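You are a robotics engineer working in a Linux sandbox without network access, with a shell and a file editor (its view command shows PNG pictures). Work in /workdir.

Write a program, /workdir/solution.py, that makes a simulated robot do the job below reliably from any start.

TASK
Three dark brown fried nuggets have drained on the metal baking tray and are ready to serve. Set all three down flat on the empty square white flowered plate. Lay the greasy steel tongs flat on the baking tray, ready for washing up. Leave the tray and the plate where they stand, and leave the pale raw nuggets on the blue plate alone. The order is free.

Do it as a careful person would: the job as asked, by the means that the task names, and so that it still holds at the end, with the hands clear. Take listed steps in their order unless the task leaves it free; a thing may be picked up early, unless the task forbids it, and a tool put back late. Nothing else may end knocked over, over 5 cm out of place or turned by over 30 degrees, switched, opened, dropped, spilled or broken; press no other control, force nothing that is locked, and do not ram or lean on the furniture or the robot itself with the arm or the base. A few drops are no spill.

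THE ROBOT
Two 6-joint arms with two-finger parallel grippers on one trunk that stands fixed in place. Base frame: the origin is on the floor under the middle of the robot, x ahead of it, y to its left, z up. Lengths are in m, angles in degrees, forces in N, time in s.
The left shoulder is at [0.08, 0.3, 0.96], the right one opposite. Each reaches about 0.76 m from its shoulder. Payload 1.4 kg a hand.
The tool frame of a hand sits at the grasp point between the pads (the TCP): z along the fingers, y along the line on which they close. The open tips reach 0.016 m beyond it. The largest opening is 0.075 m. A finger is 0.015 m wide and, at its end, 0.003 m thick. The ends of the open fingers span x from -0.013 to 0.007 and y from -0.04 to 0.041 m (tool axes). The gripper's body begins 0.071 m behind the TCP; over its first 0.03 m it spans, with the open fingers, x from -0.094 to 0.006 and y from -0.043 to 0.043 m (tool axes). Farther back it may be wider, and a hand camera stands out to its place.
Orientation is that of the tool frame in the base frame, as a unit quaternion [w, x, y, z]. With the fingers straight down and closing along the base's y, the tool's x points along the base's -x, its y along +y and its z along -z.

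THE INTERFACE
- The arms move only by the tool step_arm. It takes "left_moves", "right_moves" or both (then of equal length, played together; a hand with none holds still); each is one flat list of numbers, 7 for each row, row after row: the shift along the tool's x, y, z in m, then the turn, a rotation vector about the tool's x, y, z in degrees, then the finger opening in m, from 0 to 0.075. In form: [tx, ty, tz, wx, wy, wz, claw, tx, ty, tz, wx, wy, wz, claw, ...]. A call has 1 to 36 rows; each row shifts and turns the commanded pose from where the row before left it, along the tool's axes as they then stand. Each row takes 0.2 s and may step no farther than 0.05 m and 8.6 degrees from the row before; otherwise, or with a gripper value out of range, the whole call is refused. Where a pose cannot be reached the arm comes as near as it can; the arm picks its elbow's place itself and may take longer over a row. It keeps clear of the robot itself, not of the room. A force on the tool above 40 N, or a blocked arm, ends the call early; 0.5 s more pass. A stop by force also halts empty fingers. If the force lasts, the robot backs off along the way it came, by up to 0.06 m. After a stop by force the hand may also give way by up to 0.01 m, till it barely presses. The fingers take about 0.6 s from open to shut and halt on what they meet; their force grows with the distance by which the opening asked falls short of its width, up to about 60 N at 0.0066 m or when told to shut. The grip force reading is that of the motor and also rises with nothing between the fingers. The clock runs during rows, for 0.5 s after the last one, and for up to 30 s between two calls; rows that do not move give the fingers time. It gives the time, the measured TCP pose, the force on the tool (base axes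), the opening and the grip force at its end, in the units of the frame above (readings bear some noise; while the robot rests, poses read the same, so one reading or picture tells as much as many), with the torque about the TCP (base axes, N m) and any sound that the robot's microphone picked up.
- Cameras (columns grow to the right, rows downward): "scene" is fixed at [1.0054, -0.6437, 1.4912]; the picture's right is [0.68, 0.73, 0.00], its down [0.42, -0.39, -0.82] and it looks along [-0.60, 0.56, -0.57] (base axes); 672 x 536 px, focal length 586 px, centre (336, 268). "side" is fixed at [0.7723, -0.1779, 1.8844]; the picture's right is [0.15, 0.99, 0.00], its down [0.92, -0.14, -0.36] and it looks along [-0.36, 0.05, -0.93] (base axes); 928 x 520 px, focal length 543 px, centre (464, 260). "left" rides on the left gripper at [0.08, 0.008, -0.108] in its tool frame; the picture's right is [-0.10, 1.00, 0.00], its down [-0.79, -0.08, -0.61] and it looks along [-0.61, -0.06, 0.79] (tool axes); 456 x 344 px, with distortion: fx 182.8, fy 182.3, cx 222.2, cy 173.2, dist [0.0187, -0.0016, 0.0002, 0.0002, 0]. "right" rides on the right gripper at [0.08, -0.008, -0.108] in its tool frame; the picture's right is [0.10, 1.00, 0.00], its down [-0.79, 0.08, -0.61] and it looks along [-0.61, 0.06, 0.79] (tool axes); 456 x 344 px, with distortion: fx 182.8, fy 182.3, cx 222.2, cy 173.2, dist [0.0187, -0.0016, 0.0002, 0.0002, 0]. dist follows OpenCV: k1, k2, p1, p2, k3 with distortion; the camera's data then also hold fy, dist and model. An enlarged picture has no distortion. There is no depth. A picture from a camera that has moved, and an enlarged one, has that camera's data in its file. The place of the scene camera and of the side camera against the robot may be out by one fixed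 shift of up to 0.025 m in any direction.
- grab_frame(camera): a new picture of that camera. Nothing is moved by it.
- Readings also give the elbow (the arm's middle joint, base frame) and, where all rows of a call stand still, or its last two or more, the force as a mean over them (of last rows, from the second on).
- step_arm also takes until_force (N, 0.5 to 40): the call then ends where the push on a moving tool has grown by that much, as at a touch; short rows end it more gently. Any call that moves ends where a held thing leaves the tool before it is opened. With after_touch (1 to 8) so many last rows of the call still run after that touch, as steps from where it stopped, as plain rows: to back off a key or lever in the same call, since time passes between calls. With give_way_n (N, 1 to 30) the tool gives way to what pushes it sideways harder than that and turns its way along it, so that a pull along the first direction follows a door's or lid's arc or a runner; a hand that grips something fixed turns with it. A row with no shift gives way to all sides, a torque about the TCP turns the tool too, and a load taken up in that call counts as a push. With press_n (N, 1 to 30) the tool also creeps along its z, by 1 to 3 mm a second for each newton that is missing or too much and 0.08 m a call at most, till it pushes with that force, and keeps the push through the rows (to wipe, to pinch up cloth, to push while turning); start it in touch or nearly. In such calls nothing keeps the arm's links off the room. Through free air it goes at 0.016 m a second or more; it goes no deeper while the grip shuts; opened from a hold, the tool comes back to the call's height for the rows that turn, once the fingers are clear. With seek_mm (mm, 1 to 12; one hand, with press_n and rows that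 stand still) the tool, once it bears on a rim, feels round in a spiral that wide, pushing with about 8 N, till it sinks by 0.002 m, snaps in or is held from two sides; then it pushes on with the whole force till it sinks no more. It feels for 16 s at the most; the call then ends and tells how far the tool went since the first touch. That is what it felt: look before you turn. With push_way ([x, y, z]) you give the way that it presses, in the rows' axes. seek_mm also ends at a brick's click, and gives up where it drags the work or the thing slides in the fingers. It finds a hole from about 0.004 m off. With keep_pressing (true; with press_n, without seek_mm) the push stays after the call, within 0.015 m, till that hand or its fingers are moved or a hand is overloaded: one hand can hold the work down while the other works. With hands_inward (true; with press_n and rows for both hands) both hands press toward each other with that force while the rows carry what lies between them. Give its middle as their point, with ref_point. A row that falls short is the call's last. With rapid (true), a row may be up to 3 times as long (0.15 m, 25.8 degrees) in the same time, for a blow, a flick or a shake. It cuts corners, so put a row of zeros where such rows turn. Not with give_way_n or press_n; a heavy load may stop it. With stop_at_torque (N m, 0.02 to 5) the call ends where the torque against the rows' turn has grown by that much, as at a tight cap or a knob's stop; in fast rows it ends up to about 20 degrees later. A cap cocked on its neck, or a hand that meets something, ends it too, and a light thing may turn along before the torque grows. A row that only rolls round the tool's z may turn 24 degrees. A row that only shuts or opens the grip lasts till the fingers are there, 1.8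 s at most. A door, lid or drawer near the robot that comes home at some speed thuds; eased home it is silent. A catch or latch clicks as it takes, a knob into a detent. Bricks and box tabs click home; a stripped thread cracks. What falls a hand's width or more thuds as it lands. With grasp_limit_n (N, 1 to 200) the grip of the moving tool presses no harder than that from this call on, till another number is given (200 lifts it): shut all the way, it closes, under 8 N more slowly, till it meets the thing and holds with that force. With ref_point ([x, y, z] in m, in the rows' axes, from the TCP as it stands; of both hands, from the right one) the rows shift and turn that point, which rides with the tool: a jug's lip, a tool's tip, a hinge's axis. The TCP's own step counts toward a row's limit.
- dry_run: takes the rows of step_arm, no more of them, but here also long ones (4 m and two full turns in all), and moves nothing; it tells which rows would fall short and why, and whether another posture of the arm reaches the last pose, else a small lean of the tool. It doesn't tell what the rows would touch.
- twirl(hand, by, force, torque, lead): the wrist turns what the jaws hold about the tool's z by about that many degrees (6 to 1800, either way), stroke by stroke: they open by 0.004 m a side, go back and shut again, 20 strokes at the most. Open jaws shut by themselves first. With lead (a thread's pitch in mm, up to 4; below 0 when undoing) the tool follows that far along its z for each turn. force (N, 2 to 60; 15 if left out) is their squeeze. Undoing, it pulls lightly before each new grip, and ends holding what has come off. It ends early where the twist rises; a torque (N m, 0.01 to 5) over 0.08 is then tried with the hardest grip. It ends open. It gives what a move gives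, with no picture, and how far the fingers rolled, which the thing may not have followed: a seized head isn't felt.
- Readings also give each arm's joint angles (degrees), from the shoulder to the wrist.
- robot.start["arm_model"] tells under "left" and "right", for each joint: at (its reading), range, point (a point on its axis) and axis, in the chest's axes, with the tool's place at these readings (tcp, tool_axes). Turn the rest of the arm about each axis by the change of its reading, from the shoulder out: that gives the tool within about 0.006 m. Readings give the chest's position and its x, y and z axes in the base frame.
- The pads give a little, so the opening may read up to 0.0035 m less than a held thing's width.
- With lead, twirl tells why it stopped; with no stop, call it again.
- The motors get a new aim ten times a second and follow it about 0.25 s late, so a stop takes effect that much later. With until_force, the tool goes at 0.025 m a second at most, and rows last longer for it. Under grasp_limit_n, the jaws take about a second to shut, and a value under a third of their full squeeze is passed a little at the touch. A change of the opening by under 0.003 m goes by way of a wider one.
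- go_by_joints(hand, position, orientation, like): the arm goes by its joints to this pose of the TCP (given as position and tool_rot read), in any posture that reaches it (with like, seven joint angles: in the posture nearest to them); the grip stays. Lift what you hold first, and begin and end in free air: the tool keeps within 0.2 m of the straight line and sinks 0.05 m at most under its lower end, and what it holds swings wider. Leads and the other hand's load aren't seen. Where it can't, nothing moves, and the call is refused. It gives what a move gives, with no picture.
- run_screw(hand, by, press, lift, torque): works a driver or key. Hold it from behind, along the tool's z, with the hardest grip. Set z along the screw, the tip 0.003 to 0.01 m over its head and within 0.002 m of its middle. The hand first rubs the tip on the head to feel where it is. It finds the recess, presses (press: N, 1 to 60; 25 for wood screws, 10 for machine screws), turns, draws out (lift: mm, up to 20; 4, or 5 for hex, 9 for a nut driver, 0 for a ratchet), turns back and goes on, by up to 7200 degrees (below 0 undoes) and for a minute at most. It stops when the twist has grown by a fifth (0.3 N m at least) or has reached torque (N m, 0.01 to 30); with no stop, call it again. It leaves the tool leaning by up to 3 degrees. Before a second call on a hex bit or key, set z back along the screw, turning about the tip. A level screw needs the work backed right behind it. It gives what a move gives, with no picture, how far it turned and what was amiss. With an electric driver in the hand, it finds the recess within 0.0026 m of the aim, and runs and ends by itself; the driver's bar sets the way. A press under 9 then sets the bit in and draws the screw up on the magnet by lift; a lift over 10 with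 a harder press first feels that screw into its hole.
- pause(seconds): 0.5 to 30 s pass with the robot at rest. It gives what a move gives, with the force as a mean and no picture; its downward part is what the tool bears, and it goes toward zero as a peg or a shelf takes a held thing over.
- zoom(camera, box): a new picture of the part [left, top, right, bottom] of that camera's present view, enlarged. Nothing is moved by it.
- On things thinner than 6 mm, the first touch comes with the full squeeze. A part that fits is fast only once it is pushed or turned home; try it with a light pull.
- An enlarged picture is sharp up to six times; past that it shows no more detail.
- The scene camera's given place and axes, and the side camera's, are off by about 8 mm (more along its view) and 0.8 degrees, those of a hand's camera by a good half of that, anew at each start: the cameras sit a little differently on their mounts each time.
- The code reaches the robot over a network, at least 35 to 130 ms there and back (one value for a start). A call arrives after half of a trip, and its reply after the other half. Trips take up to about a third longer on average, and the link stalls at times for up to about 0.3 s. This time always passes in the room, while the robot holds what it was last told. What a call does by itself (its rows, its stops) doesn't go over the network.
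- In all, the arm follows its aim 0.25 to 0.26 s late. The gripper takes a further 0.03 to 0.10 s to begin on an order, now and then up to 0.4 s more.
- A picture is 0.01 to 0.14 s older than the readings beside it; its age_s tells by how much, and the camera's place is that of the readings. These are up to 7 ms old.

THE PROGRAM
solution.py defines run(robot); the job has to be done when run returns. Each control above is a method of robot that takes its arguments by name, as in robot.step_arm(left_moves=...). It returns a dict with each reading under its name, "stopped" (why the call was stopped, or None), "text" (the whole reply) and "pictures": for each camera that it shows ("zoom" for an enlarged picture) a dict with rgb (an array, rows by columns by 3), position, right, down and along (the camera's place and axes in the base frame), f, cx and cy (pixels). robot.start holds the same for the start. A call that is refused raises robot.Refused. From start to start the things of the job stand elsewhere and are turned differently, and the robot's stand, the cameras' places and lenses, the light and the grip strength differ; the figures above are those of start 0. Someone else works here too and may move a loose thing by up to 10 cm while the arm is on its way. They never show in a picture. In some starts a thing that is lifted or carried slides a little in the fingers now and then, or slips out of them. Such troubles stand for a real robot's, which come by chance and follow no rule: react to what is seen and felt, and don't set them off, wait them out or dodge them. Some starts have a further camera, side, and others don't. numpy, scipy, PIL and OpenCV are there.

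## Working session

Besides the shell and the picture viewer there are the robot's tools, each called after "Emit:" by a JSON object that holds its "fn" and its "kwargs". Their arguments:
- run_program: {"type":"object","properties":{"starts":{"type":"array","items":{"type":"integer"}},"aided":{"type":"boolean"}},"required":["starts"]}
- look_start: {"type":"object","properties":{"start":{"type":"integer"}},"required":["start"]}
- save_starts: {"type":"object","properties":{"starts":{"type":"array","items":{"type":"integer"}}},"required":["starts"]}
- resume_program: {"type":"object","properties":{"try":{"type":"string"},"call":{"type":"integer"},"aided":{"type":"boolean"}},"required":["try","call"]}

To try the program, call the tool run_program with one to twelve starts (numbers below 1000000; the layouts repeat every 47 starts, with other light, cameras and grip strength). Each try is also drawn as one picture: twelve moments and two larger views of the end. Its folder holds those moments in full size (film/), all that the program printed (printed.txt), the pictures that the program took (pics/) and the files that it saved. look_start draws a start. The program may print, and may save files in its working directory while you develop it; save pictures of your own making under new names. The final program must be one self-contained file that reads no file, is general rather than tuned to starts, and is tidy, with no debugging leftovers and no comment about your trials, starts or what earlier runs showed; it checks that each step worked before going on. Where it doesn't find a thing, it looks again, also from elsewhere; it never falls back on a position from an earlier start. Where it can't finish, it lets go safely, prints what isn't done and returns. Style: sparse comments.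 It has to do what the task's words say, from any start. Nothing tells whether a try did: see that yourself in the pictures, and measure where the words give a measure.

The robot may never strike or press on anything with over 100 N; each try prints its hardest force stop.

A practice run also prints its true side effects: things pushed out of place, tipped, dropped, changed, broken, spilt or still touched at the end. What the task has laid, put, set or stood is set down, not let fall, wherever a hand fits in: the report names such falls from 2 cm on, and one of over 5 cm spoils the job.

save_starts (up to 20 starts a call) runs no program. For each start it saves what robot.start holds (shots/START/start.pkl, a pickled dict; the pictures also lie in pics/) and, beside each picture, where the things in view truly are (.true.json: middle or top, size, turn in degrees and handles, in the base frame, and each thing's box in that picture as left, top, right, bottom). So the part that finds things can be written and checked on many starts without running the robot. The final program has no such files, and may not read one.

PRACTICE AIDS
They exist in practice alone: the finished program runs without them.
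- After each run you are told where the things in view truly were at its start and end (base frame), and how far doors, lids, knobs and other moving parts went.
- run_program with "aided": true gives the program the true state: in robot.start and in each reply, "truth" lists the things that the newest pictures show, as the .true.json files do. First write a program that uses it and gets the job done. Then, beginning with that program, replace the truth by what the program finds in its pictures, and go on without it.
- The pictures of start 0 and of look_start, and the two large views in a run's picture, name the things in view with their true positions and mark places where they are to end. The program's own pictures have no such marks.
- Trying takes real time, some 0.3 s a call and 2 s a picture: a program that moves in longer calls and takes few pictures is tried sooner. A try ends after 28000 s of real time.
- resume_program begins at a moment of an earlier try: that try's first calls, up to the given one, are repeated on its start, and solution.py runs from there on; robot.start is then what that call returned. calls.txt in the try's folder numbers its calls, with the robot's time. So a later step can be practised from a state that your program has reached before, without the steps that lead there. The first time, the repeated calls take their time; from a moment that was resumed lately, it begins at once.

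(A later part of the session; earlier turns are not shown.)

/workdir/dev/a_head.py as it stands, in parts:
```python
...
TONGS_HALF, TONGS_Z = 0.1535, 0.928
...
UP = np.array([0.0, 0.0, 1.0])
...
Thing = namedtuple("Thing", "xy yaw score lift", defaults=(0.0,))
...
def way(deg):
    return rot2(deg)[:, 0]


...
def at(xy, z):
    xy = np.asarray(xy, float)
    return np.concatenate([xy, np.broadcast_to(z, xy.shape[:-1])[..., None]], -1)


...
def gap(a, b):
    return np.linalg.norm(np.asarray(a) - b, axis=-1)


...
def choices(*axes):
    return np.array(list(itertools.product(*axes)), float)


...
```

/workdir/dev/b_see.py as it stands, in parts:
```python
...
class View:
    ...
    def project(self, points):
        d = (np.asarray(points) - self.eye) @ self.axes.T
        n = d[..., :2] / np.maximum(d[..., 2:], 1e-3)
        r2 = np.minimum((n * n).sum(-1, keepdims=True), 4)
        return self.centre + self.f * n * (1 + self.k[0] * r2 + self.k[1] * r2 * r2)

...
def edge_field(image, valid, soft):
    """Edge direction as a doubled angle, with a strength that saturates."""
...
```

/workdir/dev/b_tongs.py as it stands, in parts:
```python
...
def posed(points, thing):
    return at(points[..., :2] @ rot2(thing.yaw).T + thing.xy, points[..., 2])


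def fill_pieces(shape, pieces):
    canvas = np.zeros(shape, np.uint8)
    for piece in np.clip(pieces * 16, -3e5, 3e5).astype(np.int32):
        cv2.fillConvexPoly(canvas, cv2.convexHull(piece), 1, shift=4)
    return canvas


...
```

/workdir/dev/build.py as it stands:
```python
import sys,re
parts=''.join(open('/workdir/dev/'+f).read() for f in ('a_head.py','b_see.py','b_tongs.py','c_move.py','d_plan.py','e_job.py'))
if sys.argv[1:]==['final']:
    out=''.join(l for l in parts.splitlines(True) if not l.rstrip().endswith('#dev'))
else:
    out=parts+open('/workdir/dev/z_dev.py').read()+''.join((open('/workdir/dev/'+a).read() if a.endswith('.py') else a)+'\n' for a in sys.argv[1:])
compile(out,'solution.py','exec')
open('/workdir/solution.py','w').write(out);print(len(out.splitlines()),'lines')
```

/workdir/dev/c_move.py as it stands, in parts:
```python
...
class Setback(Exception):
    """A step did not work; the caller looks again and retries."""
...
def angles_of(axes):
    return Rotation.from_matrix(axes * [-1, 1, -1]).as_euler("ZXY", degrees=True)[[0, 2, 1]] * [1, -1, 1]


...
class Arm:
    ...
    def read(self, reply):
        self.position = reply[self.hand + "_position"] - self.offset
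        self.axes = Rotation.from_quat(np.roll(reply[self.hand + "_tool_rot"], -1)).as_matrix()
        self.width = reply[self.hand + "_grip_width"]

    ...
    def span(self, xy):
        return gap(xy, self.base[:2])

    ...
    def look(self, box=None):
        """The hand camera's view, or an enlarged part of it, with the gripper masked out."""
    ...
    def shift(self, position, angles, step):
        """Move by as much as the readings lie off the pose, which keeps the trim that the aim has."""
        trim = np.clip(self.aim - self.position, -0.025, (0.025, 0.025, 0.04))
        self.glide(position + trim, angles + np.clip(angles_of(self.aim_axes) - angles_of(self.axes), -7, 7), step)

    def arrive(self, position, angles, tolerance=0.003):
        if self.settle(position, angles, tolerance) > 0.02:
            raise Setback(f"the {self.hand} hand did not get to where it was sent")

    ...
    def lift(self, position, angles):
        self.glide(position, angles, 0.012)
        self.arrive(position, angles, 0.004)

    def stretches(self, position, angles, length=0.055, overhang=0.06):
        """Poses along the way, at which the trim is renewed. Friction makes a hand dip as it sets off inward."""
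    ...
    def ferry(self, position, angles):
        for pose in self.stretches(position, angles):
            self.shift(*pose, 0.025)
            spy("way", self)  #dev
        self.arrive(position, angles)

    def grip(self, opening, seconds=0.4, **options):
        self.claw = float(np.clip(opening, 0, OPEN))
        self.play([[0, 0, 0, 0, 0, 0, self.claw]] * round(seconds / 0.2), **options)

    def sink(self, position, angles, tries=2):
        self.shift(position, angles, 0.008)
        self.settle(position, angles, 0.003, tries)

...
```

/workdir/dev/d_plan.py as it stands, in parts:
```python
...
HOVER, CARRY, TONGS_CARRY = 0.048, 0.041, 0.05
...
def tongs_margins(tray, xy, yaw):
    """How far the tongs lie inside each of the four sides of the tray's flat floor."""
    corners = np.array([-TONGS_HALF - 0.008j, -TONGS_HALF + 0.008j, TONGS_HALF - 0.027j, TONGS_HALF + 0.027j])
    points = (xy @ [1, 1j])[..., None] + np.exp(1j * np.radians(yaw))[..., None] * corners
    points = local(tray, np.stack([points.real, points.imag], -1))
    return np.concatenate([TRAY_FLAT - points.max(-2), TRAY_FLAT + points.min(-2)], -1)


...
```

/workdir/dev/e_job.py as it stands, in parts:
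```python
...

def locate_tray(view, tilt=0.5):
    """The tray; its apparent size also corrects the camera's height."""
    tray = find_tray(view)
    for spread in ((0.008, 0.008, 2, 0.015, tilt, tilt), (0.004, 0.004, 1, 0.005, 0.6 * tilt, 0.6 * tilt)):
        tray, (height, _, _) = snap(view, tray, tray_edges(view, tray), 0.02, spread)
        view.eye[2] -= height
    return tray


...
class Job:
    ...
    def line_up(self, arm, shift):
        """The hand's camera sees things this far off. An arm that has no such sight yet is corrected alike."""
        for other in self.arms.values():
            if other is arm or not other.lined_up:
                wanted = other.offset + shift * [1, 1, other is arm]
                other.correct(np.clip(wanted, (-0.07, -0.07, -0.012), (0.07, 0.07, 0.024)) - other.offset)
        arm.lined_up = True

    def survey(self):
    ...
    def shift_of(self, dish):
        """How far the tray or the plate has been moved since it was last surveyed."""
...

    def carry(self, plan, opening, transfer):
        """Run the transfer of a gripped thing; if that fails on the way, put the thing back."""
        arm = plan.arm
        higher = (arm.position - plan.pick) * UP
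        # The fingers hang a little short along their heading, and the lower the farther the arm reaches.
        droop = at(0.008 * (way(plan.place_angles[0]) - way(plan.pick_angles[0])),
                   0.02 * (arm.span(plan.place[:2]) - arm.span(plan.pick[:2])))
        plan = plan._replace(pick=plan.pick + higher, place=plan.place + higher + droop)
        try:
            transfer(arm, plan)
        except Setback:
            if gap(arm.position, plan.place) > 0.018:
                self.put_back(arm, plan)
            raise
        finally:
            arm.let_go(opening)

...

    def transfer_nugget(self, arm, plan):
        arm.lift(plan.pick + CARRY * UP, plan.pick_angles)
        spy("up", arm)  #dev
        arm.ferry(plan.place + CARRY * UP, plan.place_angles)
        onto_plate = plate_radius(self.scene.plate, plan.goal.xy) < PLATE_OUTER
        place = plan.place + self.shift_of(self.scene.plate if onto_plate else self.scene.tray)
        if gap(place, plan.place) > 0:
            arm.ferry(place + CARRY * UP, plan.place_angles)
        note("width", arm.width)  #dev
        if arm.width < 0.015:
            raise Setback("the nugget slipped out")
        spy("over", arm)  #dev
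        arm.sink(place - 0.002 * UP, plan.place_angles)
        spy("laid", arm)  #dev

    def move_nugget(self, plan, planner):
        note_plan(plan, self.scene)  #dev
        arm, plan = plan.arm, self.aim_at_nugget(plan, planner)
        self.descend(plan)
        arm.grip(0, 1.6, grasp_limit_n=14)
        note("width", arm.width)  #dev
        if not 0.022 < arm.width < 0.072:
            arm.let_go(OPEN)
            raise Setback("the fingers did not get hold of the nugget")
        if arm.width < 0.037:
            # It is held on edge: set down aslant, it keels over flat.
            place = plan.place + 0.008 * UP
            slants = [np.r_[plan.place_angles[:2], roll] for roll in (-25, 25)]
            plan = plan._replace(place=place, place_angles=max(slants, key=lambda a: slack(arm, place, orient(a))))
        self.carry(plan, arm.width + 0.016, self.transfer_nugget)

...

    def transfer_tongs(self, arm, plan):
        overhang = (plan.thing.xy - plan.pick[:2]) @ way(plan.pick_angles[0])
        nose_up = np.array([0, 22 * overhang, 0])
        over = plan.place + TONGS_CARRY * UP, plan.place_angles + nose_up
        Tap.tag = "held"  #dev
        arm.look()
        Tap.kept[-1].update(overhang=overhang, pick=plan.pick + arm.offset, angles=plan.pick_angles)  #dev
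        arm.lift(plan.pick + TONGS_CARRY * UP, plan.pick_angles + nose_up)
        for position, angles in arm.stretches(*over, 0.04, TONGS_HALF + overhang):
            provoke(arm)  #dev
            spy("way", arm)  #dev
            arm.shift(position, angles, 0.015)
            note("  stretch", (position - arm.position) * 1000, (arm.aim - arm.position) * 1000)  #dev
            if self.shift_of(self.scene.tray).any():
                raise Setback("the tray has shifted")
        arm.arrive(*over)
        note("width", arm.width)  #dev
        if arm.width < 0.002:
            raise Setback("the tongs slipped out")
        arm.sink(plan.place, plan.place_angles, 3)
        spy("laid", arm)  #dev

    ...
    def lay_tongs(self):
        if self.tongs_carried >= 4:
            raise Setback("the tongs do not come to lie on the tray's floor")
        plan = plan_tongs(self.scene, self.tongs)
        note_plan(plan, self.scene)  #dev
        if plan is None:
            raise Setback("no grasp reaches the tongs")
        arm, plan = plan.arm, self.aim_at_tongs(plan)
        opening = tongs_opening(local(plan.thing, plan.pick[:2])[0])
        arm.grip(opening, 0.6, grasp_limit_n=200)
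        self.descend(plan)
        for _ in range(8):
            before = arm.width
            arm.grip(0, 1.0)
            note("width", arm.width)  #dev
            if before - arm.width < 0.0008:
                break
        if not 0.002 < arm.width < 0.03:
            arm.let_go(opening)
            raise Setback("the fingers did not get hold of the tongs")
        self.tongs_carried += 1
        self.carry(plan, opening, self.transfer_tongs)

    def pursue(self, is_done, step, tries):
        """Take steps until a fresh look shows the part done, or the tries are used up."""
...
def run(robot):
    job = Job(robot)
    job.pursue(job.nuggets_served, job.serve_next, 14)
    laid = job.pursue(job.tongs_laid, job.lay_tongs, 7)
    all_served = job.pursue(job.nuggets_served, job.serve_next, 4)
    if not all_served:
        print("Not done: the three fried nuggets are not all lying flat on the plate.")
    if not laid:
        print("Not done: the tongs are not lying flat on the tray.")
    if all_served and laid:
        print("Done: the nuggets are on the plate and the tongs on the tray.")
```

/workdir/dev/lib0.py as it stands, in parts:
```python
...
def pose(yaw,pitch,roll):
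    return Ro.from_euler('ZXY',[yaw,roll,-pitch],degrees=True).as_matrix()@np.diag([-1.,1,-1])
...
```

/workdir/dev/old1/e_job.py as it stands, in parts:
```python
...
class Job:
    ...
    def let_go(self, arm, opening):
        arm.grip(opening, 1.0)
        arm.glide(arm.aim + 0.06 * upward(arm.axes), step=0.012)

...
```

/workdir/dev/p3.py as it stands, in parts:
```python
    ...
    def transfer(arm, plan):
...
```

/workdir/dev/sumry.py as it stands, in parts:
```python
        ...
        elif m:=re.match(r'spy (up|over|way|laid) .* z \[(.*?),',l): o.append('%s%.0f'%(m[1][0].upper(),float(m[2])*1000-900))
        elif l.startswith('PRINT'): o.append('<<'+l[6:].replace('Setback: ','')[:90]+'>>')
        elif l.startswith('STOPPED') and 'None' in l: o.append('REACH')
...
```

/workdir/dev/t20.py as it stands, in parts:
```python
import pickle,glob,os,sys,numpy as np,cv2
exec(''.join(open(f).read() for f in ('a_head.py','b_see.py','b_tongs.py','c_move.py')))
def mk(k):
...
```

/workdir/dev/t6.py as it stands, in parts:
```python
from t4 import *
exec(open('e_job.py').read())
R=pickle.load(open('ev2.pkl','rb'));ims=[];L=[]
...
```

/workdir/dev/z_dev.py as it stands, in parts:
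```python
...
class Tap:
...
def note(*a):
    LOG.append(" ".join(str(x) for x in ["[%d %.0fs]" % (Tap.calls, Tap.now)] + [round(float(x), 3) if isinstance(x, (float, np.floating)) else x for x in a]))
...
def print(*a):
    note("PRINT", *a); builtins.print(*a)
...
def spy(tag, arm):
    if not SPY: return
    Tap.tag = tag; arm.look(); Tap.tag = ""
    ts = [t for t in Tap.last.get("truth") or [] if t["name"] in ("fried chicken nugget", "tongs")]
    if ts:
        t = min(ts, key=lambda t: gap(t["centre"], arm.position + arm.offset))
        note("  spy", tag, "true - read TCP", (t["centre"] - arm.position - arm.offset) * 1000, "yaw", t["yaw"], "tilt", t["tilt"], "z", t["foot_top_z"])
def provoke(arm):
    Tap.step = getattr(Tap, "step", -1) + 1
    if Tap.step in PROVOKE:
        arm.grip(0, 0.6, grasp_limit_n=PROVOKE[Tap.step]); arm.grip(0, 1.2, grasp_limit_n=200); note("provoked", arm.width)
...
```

View /workdir/view/a.png

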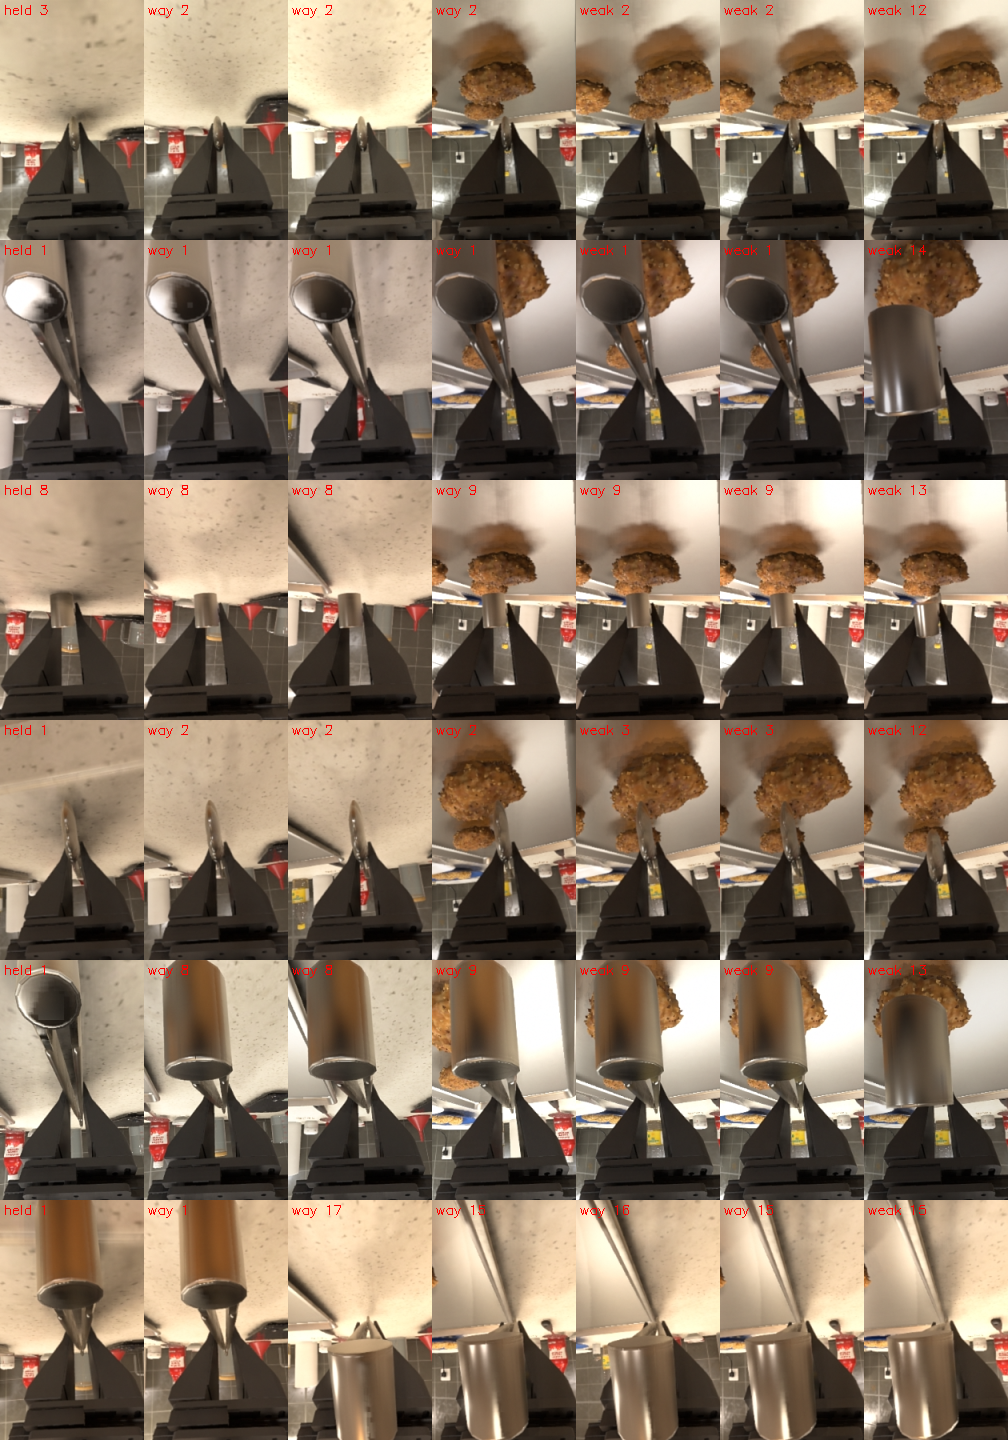

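```bash
cd /workdir/dev; python3 - <<'EOF'
s=open('b_tongs.py').read()
s+='''

def tail_marks(view, grip, heading, length):
    """Edges of the held tongs between the fingers and the hand camera."""
    back = min(length, 0.085)
    zone = posed(choices((-back, 0.02 - back), (-0.009, 0.009), (-0.019, 0.013)), Thing(grip[:2], heading, 1))
    return edge_field(view.log, view.clear, 0.06) * fill_pieces(view.clear.shape, [view.project(zone + grip * UP)][0][None])


def marks_gone(view, marks):
    """Whether the marks have left their place in the picture; too faint ones tell nothing."""
    field, energy = edge_field(view.log, view.clear, 0.06), (abs(marks) ** 2).sum()
    match = max(np.vdot(marks, np.roll(field, step, (0, 1))).real for step in itertools.product(range(-3, 4), (-1, 0, 1)))
    note("marks", energy, match / max(energy, 1))  #dev
    return energy > 200 and match < 0.27 * energy
'''
s=s.replace('''    return edge_field(view.log, view.clear, 0.06) * fill_pieces(view.clear.shape, [view.project(zone + grip * UP)][0][None])
''','''    return edge_field(view.log, view.clear, 0.06) * fill_pieces(view.clear.shape, view.project(zone + grip * UP)[None])
''').replace('''    match = max(np.vdot(marks, np.roll(field, step, (0, 1))).real for step in itertools.product(range(-3, 4), (-1, 0, 1)))
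''','''    match = max(np.vdot(marks, np.roll(field, (v, u), (0, 1))).real for v in range(-3, 4) for u in (-1, 0, 1))
''')
open('b_tongs.py','w').write(s)
s=open('e_job.py').read()
a=s.index('    def carry(self, plan, opening, transfer):'); b=s.index('    def transfer_nugget')
s=s[:a]+'''    def carry(self, plan, opening, transfer, retreat):
        """Run the transfer of a gripped thing; if that fails on the way, put it back, going by the retreat pose."""
        arm = plan.arm
        higher = (arm.position - plan.pick) * UP
        # The fingers hang a little short along their heading, and the lower the farther the arm reaches.
        droop = at(0.008 * (way(plan.place_angles[0]) - way(plan.pick_angles[0])),
                   0.02 * (arm.span(plan.place[:2]) - arm.span(plan.pick[:2])))
        plan = plan._replace(pick=plan.pick + higher, place=plan.place + higher + droop)
        try:
            transfer(arm, plan)
        except Setback:
            if gap(arm.position, plan.place) > 0.018:
                self.put_back(arm, plan, *retreat)
            raise
        finally:
            arm.let_go(opening)

    def put_back(self, arm, plan, height, nose_up):
        arm.grip(0, 1.8)
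        if arm.width > 0.002:
            if gap(arm.position[:2], plan.pick[:2]) > 0.01 or abs(angles_of(arm.axes) - plan.pick_angles)[0] > 3:
                angles = plan.pick_angles + [0, nose_up, 0]
                arm.lift(at(arm.position[:2], plan.pick[2] + height), np.r_[angles_of(arm.axes)[0], angles[1:]])
                spy("way", arm)  #dev
                arm.ferry(plan.pick + height * UP, angles)
            arm.sink(plan.pick, plan.pick_angles, 3)
            spy("laid", arm)  #dev

'''+s[b:]
s=s.replace('''        self.carry(plan, arm.width + 0.016, self.transfer_nugget)''','''        self.carry(plan, arm.width + 0.016, self.transfer_nugget, (CARRY, 0))''')
a=s.index('    def transfer_tongs(self, arm, plan):'); b=s.index('        arm.arrive(*over)')
s=s[:a]+'''    def transfer_tongs(self, arm, plan):
        """Carry the tongs low and in short stretches, watching that they neither tip nor drag the tray along."""
        nose_up = np.array([0, 25 * overhang(plan), 0])
        over = plan.place + TONGS_CARRY * UP, plan.place_angles + nose_up
        Tap.tag = "held"  #dev
        marks = tail_marks(arm.look(), arm.position, plan.pick_angles[0], TONGS_HALF - overhang(plan))
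        Tap.kept[-1].update(overhang=overhang(plan), pick=plan.pick + arm.offset, angles=plan.pick_angles)  #dev
        arm.lift(plan.pick + TONGS_CARRY * UP, plan.pick_angles + nose_up)
        for position, angles in arm.stretches(*over, 0.035, TONGS_HALF + overhang(plan)):
            provoke(arm)  #dev
            Tap.tag = "way"  #dev
            if self.tongs_carried <= 4 and marks_gone(arm.look(), marks):
                raise Setback("the tongs have slid in the fingers")
            arm.shift(position, angles, 0.015)
            note("  stretch", (position - arm.position) * 1000, (arm.aim - arm.position) * 1000)  #dev
            if self.shift_of(self.scene.tray).any():
                raise Setback("the tray has shifted")
'''+s[b:]
s=s.replace("if self.tongs_carried >= 4:","if self.tongs_carried >= 7:")
s=s.replace('''        self.carry(plan, opening, self.transfer_tongs)''','''        self.carry(plan, opening, self.transfer_tongs, (TONGS_CARRY + 0.025, 105 * overhang(plan)))''')
s=s.replace('''def locate_tray(''','''def overhang(plan):
    """How far the thing's middle lies ahead of the fingers."""
    return (plan.thing.xy - plan.pick[:2]) @ way(plan.pick_angles[0])


def locate_tray(''')
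s=s.replace("job.pursue(job.tongs_laid, job.lay_tongs, 7)","job.pursue(job.tongs_laid, job.lay_tongs, 10)")
open('e_job.py','w').write(s)
EOF
grep -n "tongs_carried" e_job.py; sed -n '/def tail_marks/,$p' b_tongs.py
```

```text
41:        self.tongs, self.tongs_carried = None, 0
303:            if self.tongs_carried <= 4 and marks_gone(arm.look(), marks):
318:        return tongs_margins(self.scene.tray, self.tongs.xy, self.tongs.yaw).min() > -0.002 * self.tongs_carried
321:        if self.tongs_carried >= 7:
340:        self.tongs_carried += 1
def tail_marks(view, grip, heading, length):
    """Edges of the held tongs between the fingers and the hand camera."""
    back = min(length, 0.085)
    zone = posed(choices((-back, 0.02 - back), (-0.009, 0.009), (-0.019, 0.013)), Thing(grip[:2], heading, 1))
    return edge_field(view.log, view.clear, 0.06) * fill_pieces(view.clear.shape, view.project(zone + grip * UP)[None])


def marks_gone(view, marks):
    """Whether the marks have left their place in the picture; too faint ones tell nothing."""
    field, energy = edge_field(view.log, view.clear, 0.06), (abs(marks) ** 2).sum()
    match = max(np.vdot(marks, np.roll(field, (v, u), (0, 1))).real for v in range(-3, 4) for u in (-1, 0, 1))
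    note("marks", energy, match / max(energy, 1))  #dev
    return energy > 200 and match < 0.27 * energy
```

```bash
cd /workdir/dev; python3 - <<'EOF'
s=open('e_job.py').read()
s=s.replace('''                arm.lift(at(arm.position[:2], plan.pick[2] + height), np.r_[angles_of(arm.axes)[0], angles[1:]])
                spy("way", arm)  #dev
''','''                arm.ferry(at(arm.position[:2], plan.pick[2] + height), np.r_[angles_of(arm.axes)[0], angles[1:]])
''')
s=s.replace('''            if self.shift_of(self.scene.tray).any():
''','''            if np.linalg.norm(self.shift_of(self.scene.tray)) > 0.004 * self.tongs_carried:
''')
s=s.replace('''        return tongs_margins(self.scene.tray, self.tongs.xy, self.tongs.yaw).min() > -0.002 * self.tongs_carried
''','''        leeway = 0.002 * min(self.tongs_carried, 3)
        return tongs_margins(self.scene.tray, self.tongs.xy, self.tongs.yaw).min() > -leeway
''')
open('e_job.py','w').write(s)
s=open('sumry.py').read()
s=s.replace("        elif l.startswith('PRINT')","        elif m:=re.match(r'marks (\\S+) (\\S+)',l): o.append(('E%.0f:'%float(m[1]) if not o[-1].startswith(('k','E')) else 'k')+'%.0f'%(100*float(m[2])))\n        elif l.startswith('PRINT')")
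open('sumry.py','w').write(s)
EOF
cat > p2.py <<'EOF'
def PROBE(robot):
    job = Job(robot)
    job.survey()
    T = robot.start["truth"]
    tray = np.array([x for x in T if x["name"] == "baking tray"][0]["centre"][:2])
    job.line_up(job.arms["right"], at(tray - job.scene.tray.xy, 0.0))
    job.scene = job.scene._replace(nuggets=[])
    print(job.pursue(job.tongs_laid, job.lay_tongs, 6))
EOF
python3 build.py SPY=True
```

```text
1441 lines
```

Emit:
{"fn": "run_program", "kwargs": {"starts": [974,86], "aided": true}}

```text
start 974: the program ran to its end; ended at 249 s after 194 calls; force stops 0; side effects: none; picture: runs/025_start974/film.png
truly, at the start (base frame, m): fried chicken nugget middle [0.49, -0.13, 0.934], turned -90.0 degrees; nugget plate top [0.605, -0.36, 0.919], turned -90.0 degrees; fried chicken nugget middle [0.51, -0.03, 0.933], turned -90.0 degrees; fried chicken nugget middle [0.59, -0.1, 0.933], turned -90.0 degrees; tongs middle [0.611, 0.194, 0.927], turned 7.0 degrees; baking sheet top [0.6, -0.08, 0.918], turned 0.0 degrees; tea towel middle [0.599, 0.46, 0.917]; square flowered plate middle [0.605, -0.36, 0.929], turned -90.0 degrees; baking tray middle [0.6, -0.08, 0.923], turned 0.0 degrees; kitchen scale tare button middle [0.769, 0.325, 0.933], slid to -0.0 (shut 0.0, open 0.002); left cupboard door middle [0.522, 0.195, 0.513], turned to 0.0 degrees (shut 0.0, open 108.0); right cupboard door middle [0.522, -0.261, 0.513], turned to 0.0 degrees (shut 0.0, open 108.0)
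truly, at the end (base frame, m): fried chicken nugget middle [0.653, -0.392, 0.935], turned -173.0 degrees; nugget plate top [0.605, -0.36, 0.919], turned -90.0 degrees; fried chicken nugget middle [0.585, -0.396, 0.934], turned -134.0 degrees; fried chicken nugget middle [0.612, -0.321, 0.934], turned -114.0 degrees; tongs middle [0.602, -0.053, 0.932], turned -25.0 degrees; baking sheet top [0.6, -0.08, 0.918], turned 0.0 degrees; tea towel middle [0.599, 0.46, 0.917]; square flowered plate middle [0.605, -0.36, 0.929], turned -90.0 degrees
truly, parts that move: kitchen scale tare button slides from 0 (shut) to 2 (open) mm: -0 at the start, -0 to -0 on the way, -0 at the end; left cupboard door turns from 0 (shut) to 108 (open) degrees: 0 at the start, 0 to 0 on the way, 0 at the end; right cupboard door turns from 0 (shut) to 108 (open) degrees: 0 at the start, 0 to 0 on the way, 0 at the end
Done: the nuggets are on the plate and the tongs on the tray.

start 86: the program ran to its end; ended at 361 s after 270 calls; force stops 0; side effects: none; picture: runs/025_start86/film.png
truly, at the start (base frame, m): fried chicken nugget middle [0.54, 0.02, 0.934], turned -90.0 degrees; nugget plate top [0.655, -0.21, 0.919], turned -90.0 degrees; fried chicken nugget middle [0.56, 0.12, 0.933], turned -90.0 degrees; fried chicken nugget middle [0.64, 0.05, 0.933], turned -90.0 degrees; tongs middle [0.677, 0.306, 0.928], turned 18.0 degrees; baking sheet top [0.65, 0.07, 0.918], turned 0.0 degrees; square flowered plate middle [0.655, -0.21, 0.929], turned -90.0 degrees; baking tray middle [0.65, 0.07, 0.923], turned 0.0 degrees; tea towel middle [0.649, 0.61, 0.917]; left cupboard door middle [0.572, 0.345, 0.513], turned to 0.0 degrees (shut 0.0, open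 108.0)
truly, at the end (base frame, m): fried chicken nugget middle [0.674, -0.255, 0.935], turned -141.0 degrees; nugget plate top [0.655, -0.21, 0.919], turned -90.0 degrees; fried chicken nugget middle [0.63, -0.167, 0.934], turned -1.0 degrees; fried chicken nugget middle [0.598, -0.244, 0.934], turned -159.0 degrees; tongs middle [0.652, 0.096, 0.932], turned -26.0 degrees; baking sheet top [0.65, 0.07, 0.918], turned 0.0 degrees; tea towel middle [0.649, 0.61, 0.917]
truly, parts that move: left cupboard door turns from 0 (shut) to 108 (open) degrees: 0 at the start, 0 to 0 on the way, 0 at the end; right cupboard door turns from 0 (shut) to 108 (open) degrees: 0 at the start, 0 to 0 on the way, 0 at the end; kitchen scale tare button slides from 0 (shut) to 2 (open) mm: -0 at the start, -0 to -0 on the way, -0 at the end
Setback: the nugget may have been moved
Done: the nuggets are on the plate and the tongs on the tray.
```

```bash
cd /workdir/dev; R="025_*" python3 sumry.py; grep -n "spy\|marks" ../runs/025_start974/log.txt | tail -30; grep -n "marks" ../runs/025_start86/log.txt | tail -30
```

```text
025_start86 
   @7 Pr3.1(82,44,-8) s[12,-9,-4]0.88 s[1,-1,-1]0.89 d[-5,0,-2] w46 U56 W52 W55 W55 W57 W73 W57 W67 still[-1,-0]0.56/0.78 w46 O63 L17 
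   @48 Pl4.0(-81,48,4) s[3,-30,2]0.69 <<the nugget may have been moved>> 
   @56 Pl4.2(-81,48,4) s[-1,9,4]0.70 s[2,4,0]0.70 d[-10,12,-9] w47 U59 W41 W46 W62 W47 w47 O47 L17 REACH 
   @91 Pr1.6(6,44,0) s[-1,-9,1]0.75 d[-6,4,1] w47 U59 W52 W59 W61 W71 w47 O63 L18 
   @123 Pl7.4(-53,52,12) s[-1,-1,11]0.77 s[-4,7,3]0.81 d[-6,4,-23] w46 U58 W54 W61 W66 w46 O61 L18 
   @165 Pr2.2(69,44,0) s[1,13,-3]0.90 s[1,-3,2]0.92 d[-8,-4,2] w48 U59 W53 W61 W60 W61 W61 W61 w48 O61 L20 
   @202 
   Tside 0.61/0.64 m-182 Pl1.8(18,43,0) i[13,3]-1/0.64 Pl2.1(17,43,0) h[11,2]-0/0.58 d[46,29,-16] w13 w13 E1996:81 k78 k74 k69 k68 k65 k60 k66 k61 k59 w13 L17 
   Tside 0.73/0.63 m26 
   @270 <<Done: the nuggets are on the plate and the tongs on the tray.>> END cpu 62.867
025_start974 
   @7 Pr1.8(91,40,0) s[19,15,-10]0.90 s[-0,-2,2]0.88 d[-5,-5,5] w48 U56 W48 W59 W62 W70 W58 W63 W64 W59 still[-0,-0]0.52/0.73 anew[-0,21]0.30 w46 O64 L21 
   @54 Pr1.6(85,36,-4) s[4,-6,2]0.96 d[-11,3,0] w46 U57 W55 W59 W60 W61 W66 W66 W65 W63 w46 O63 L19 
   @94 Pr3.6(64,40,-8) s[1,-2,-1]0.93 d[-9,2,1] w51 U55 W52 W59 W58 W69 W60 w50 O60 L18 
   @128 
   Tside 0.50/0.55 m-191 Pl2.0(7,43,0) i[8,-1]-3/0.70 Pl2.1(5,43,0) h[8,3]-0/0.55 d[50,15,-3] w13 w13 E1997:90 k86 k82 k76 k76 k71 k63 k61 k58 k54 w13 L18 
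   Tside 0.58/0.59 m30 
   @194 <<Done: the nuggets are on the plate and the tongs on the tray.>> END cpu 44.14
47:[73 100s]   spy way true - read TCP [-7.6  2.7  1.9] yaw -101.0 tilt 1 z [0.959, 0.99]
48:[75 101s]   spy way true - read TCP [-6.5  3.4  1.7] yaw -106.0 tilt 1 z [0.96, 0.991]
49:[77 102s]   spy way true - read TCP [-5.   2.4  2.9] yaw -112.0 tilt 1 z [0.961, 0.991]
50:[79 104s]   spy way true - read TCP [-4.7  2.8  4. ] yaw -117.0 tilt 0 z [0.966, 0.997]
51:[81 105s]   spy way true - read TCP [-4.3  0.9  3.9] yaw -123.0 tilt 0 z [0.966, 0.996]
52:[83 106s]   spy way true - read TCP [-2.7  0.9  4.4] yaw -129.0 tilt 0 z [0.965, 0.995]
53:[85 108s]   spy way true - read TCP [-1.5  0.6  3.9] yaw -134.0 tilt 0 z [0.963, 0.993]
57:[87 108s]   spy over true - read TCP [-1.5  0.6  3.9] yaw -134.0 tilt 0 z [0.963, 0.993]
59:[89 110s]   spy laid true - read TCP [-1.8  0.6  4.5] yaw -134.0 tilt 0 z [0.919, 0.949]
69:[104 138s]   spy down true - read TCP [-9.   2.2  0.7] yaw -90.0 tilt 0 z [0.918, 0.948]
72:[107 143s]   spy up true - read TCP [-5.8 -1.6  0.8] yaw -93.0 tilt 1 z [0.955, 0.987]
73:[109 145s]   spy way true - read TCP [-5.7  0.2  1. ] yaw -96.0 tilt 2 z [0.952, 0.985]
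74:[111 146s]   spy way true - read TCP [-5.7  1.   1.8] yaw -99.0 tilt 1 z [0.959, 0.991]
75:[113 148s]   spy way true - read TCP [-5.2 -0.3  2. ] yaw -108.0 tilt 2 z [0.958, 0.991]
76:[115 149s]   spy way true - read TCP [-5.3 -1.3  2.3] yaw -111.0 tilt 2 z [0.969, 1.001]
77:[117 151s]   spy way true - read TCP [-3.9 -1.1  3.1] yaw -114.0 tilt 2 z [0.96, 0.993]
82:[119 151s]   spy over true - read TCP [-3.9 -1.1  3.1] yaw -114.0 tilt 2 z [0.96, 0.993]
84:[123 155s]   spy laid true - read TCP [-4.3 -1.7  2.6] yaw -114.0 tilt 2 z [0.918, 0.951]
99:[147 202s]   spy down true - read TCP [49.5 15.4 -3. ] yaw 7.0 tilt 1 z [0.91, 0.945]
103:[153 210s] marks 1996.706 0.904
106:[156 211s] marks 1996.706 0.858
109:[159 213s] marks 1996.706 0.821
112:[162 215s] marks 1996.706 0.762
115:[165 217s] marks 1996.706 0.761
118:[168 218s] marks 1996.706 0.708
121:[171 220s] marks 1996.706 0.626
124:[174 222s] marks 1996.706 0.606
127:[177 224s] marks 1996.706 0.579
130:[180 226s] marks 1996.706 0.541
136:[187 233s]   spy laid true - read TCP [ 46.1 -20.8  -7.2] yaw -28.0 tilt 1 z [0.918, 0.948]
152:[229 323s] marks 1995.661 0.814
155:[232 324s] marks 1995.661 0.777
158:[235 326s] marks 1995.661 0.74
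161:[238 327s] marks 1995.661 0.689
164:[241 329s] marks 1995.661 0.684
167:[244 331s] marks 1995.661 0.648
170:[247 332s] marks 1995.661 0.603
173:[250 334s] marks 1995.661 0.66
176:[253 336s] marks 1995.661 0.612
179:[256 337s] marks 1995.661 0.593
```

```bash
cd /workdir/dev; python3 build.py SPY=True p2.py "PROVOKE={5:3}"
```

```text
1451 lines
```

Emit:
{"fn": "run_program", "kwargs": {"starts": [974,86,1069,38,5], "aided": true}}

```text
start 974: the program ran to its end; ended at 163 s after 127 calls; force stops 0; side effects: none; picture: runs/026_start974/film.png
truly, at the start (base frame, m): fried chicken nugget middle [0.49, -0.13, 0.934], turned -90.0 degrees; nugget plate top [0.605, -0.36, 0.919], turned -90.0 degrees; fried chicken nugget middle [0.51, -0.03, 0.933], turned -90.0 degrees; fried chicken nugget middle [0.59, -0.1, 0.933], turned -90.0 degrees; tongs middle [0.611, 0.194, 0.927], turned 7.0 degrees; baking sheet top [0.6, -0.08, 0.918], turned 0.0 degrees; tea towel middle [0.599, 0.46, 0.917]; square flowered plate middle [0.605, -0.36, 0.929], turned -90.0 degrees; baking tray middle [0.6, -0.08, 0.923], turned 0.0 degrees; kitchen scale tare button middle [0.769, 0.325, 0.933], slid to -0.0 (shut 0.0, open 0.002); left cupboard door middle [0.522, 0.195, 0.513], turned to 0.0 degrees (shut 0.0, open 108.0); right cupboard door middle [0.522, -0.261, 0.513], turned to 0.0 degrees (shut 0.0, open 108.0)
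truly, at the end (base frame, m): fried chicken nugget middle [0.49, -0.13, 0.934], turned -90.0 degrees; nugget plate top [0.605, -0.36, 0.919], turned -90.0 degrees; fried chicken nugget middle [0.502, -0.023, 0.933], turned -91.0 degrees; fried chicken nugget middle [0.584, -0.122, 0.933], turned -73.0 degrees; tongs middle [0.602, -0.055, 0.947], turned -27.0 degrees; baking sheet top [0.6, -0.08, 0.918], turned 0.0 degrees; tea towel middle [0.599, 0.46, 0.917]; square flowered plate middle [0.605, -0.36, 0.929], turned -90.0 degrees
truly, parts that move: kitchen scale tare button slides from 0 (shut) to 2 (open) mm: -0 at the start, -0 to -0 on the way, -0 at the end; left cupboard door turns from 0 (shut) to 108 (open) degrees: 0 at the start, 0 to 0 on the way, 0 at the end; right cupboard door turns from 0 (shut) to 108 (open) degrees: 0 at the start, 0 to 0 on the way, 0 at the end
Setback: the tongs have slid in the fingers
True

start 86: the program ran to its end; ended at 234 s after 194 calls; force stops 0; side effects: none; picture: runs/026_start86/film.png
truly, at the start (base frame, m): fried chicken nugget middle [0.54, 0.02, 0.934], turned -90.0 degrees; nugget plate top [0.655, -0.21, 0.919], turned -90.0 degrees; fried chicken nugget middle [0.56, 0.12, 0.933], turned -90.0 degrees; fried chicken nugget middle [0.64, 0.05, 0.933], turned -90.0 degrees; tongs middle [0.677, 0.306, 0.928], turned 18.0 degrees; baking sheet top [0.65, 0.07, 0.918], turned 0.0 degrees; square flowered plate middle [0.655, -0.21, 0.929], turned -90.0 degrees; baking tray middle [0.65, 0.07, 0.923], turned 0.0 degrees; tea towel middle [0.649, 0.61, 0.917]; left cupboard door middle [0.572, 0.345, 0.513], turned to 0.0 degrees (shut 0.0, open 108.0)
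truly, at the end (base frame, m): fried chicken nugget middle [0.54, 0.02, 0.934], turned -90.0 degrees; nugget plate top [0.655, -0.21, 0.919], turned -90.0 degrees; fried chicken nugget middle [0.554, 0.122, 0.933], turned -98.0 degrees; fried chicken nugget middle [0.633, 0.03, 0.933], turned -68.0 degrees; tongs middle [0.655, 0.099, 0.947], turned -28.0 degrees; baking sheet top [0.65, 0.07, 0.918], turned 0.0 degrees; tea towel middle [0.649, 0.61, 0.917]
truly, parts that move: left cupboard door turns from 0 (shut) to 108 (open) degrees: 0 at the start, 0 to 0 on the way, 0 at the end; kitchen scale tare button slides from 0 (shut) to 2 (open) mm: -0 at the start, -0 to -0 on the way, -0 at the end
Setback: the tongs have slid in the fingers
True

start 1069: the program ran to its end; ended at 607 s after 276 calls; force stops 0; side effects: none; picture: runs/026_start1069/film.png
truly, at the start (base frame, m): fried chicken nugget middle [0.49, -0.18, 0.934], turned -90.0 degrees; nugget plate top [0.605, -0.41, 0.919], turned -90.0 degrees; fried chicken nugget middle [0.51, -0.08, 0.933], turned -90.0 degrees; fried chicken nugget middle [0.59, -0.15, 0.933], turned -90.0 degrees; tongs middle [0.778, 0.173, 0.928], turned 179.0 degrees; baking sheet top [0.6, -0.13, 0.918], turned 0.0 degrees; tea towel middle [0.599, 0.41, 0.917]; square flowered plate middle [0.605, -0.41, 0.929], turned -90.0 degrees; baking tray middle [0.6, -0.13, 0.923], turned 0.0 degrees; kitchen scale tare button middle [0.769, 0.275, 0.933], slid to -0.0 (shut 0.0, open 0.002); left cupboard door middle [0.522, 0.145, 0.513], turned to 0.0 degrees (shut 0.0, open 108.0); right cupboard door middle [0.522, -0.311, 0.513], turned to 0.0 degrees (shut 0.0, open 108.0)
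truly, at the end (base frame, m): fried chicken nugget middle [0.488, -0.181, 0.934], turned -90.0 degrees; nugget plate top [0.605, -0.41, 0.919], turned -90.0 degrees; fried chicken nugget middle [0.545, -0.035, 0.933], turned -132.0 degrees; fried chicken nugget middle [0.617, -0.137, 0.933], turned -92.0 degrees; tongs middle [0.58, -0.172, 0.934], turned 139.0 degrees; baking sheet top [0.6, -0.13, 0.918], turned 0.0 degrees; square flowered plate middle [0.605, -0.41, 0.929], turned -90.0 degrees; baking tray middle [0.6, -0.13, 0.923], turned 0.0 degrees; tea towel middle [0.599, 0.41, 0.917]; raw chicken nugget middle [0.8, -0.47, 0.933], turned -89.0 degrees
truly, parts that move: kitchen scale tare button slides from 0 (shut) to 2 (open) mm: -0 at the start, -0 to -0 on the way, -0 at the end; left cupboard door turns from 0 (shut) to 108 (open) degrees: 0 at the start, 0 to 0 on the way, 0 at the end; right cupboard door turns from 0 (shut) to 108 (open) degrees: 0 at the start, 0 to 0 on the way, 0 at the end
Setback: the tongs need another grasp
Setback: the tongs are not where they were
Setback: the tongs have slid in the fingers
Setback: no grasp reaches the tongs
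Setback: no grasp reaches the tongs
False

start 38: the program ran to its end; ended at 99 s after 85 calls; force stops 0; side effects: none; picture: runs/026_start38/film.png
truly, at the start (base frame, m): fried chicken nugget middle [0.54, -0.18, 0.934], turned -90.0 degrees; nugget plate top [0.655, -0.41, 0.919], turned -90.0 degrees; fried chicken nugget middle [0.56, -0.08, 0.933], turned -90.0 degrees; fried chicken nugget middle [0.64, -0.15, 0.933], turned -90.0 degrees; tongs middle [0.766, 0.139, 0.928], turned 24.0 degrees; baking sheet top [0.65, -0.13, 0.918], turned 0.0 degrees; tea towel middle [0.649, 0.41, 0.917]; square flowered plate middle [0.655, -0.41, 0.929], turned -90.0 degrees; baking tray middle [0.65, -0.13, 0.923], turned 0.0 degrees; kitchen scale tare button middle [0.819, 0.275, 0.933], slid to -0.0 (shut 0.0, open 0.002); left cupboard door middle [0.572, 0.145, 0.513], turned to 0.0 degrees (shut 0.0, open 108.0)
truly, at the end (base frame, m): fried chicken nugget middle [0.54, -0.18, 0.934], turned -90.0 degrees; nugget plate top [0.655, -0.41, 0.919], turned -90.0 degrees; fried chicken nugget middle [0.561, -0.084, 0.933], turned -88.0 degrees; fried chicken nugget middle [0.629, -0.179, 0.933], turned -76.0 degrees; tongs middle [0.656, -0.106, 0.947], turned -25.0 degrees; baking sheet top [0.65, -0.13, 0.918], turned 0.0 degrees; tea towel middle [0.649, 0.41, 0.917]; square flowered plate middle [0.655, -0.41, 0.929], turned -90.0 degrees
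truly, parts that move: kitchen scale tare button slides from 0 (shut) to 2 (open) mm: -0 at the start, -0 to -0 on the way, -0 at the end; left cupboard door turns from 0 (shut) to 108 (open) degrees: 0 at the start, 0 to 0 on the way, 0 at the end
True

start 5: the program ran to its end; ended at 157 s after 126 calls; force stops 0; side effects: tongs doesn't lie flat; picture: runs/026_start5/film.png
truly, at the start (base frame, m): fried chicken nugget middle [0.49, -0.13, 0.934], turned -90.0 degrees; nugget plate top [0.605, -0.36, 0.919], turned -90.0 degrees; fried chicken nugget middle [0.51, -0.03, 0.933], turned -90.0 degrees; fried chicken nugget middle [0.59, -0.1, 0.933], turned -90.0 degrees; tongs middle [0.623, 0.19, 0.928], turned 177.0 degrees; baking sheet top [0.6, -0.08, 0.918], turned 0.0 degrees; square flowered plate middle [0.605, -0.36, 0.929], turned -90.0 degrees; tea towel middle [0.599, 0.46, 0.917]; baking tray middle [0.6, -0.08, 0.923], turned 0.0 degrees; right cupboard door middle [0.522, -0.261, 0.513], turned to 0.0 degrees (shut 0.0, open 108.0); left cupboard door middle [0.522, 0.195, 0.513], turned to 0.0 degrees (shut 0.0, open 108.0)
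truly, at the end (base frame, m): fried chicken nugget middle [0.49, -0.13, 0.934], turned -90.0 degrees; nugget plate top [0.605, -0.36, 0.919], turned -90.0 degrees; fried chicken nugget middle [0.508, -0.028, 0.934], turned -88.0 degrees; fried chicken nugget middle [0.59, -0.1, 0.933], turned -90.0 degrees; tongs middle [0.604, -0.084, 0.954], turned 155.0 degrees; baking sheet top [0.6, -0.08, 0.918], turned 0.0 degrees; tea towel middle [0.599, 0.46, 0.917]; square flowered plate middle [0.605, -0.36, 0.929], turned -90.0 degrees
truly, parts that move: right cupboard door turns from 0 (shut) to 108 (open) degrees: 0 at the start, 0 to 0 on the way, 0 at the end; left cupboard door turns from 0 (shut) to 108 (open) degrees: 0 at the start, 0 to 0 on the way, 0 at the end; kitchen scale tare button slides from 0 (shut) to 2 (open) mm: -0 at the start, -0 to -0 on the way, -0 at the end
Setback: the tongs have slid in the fingers
True
```

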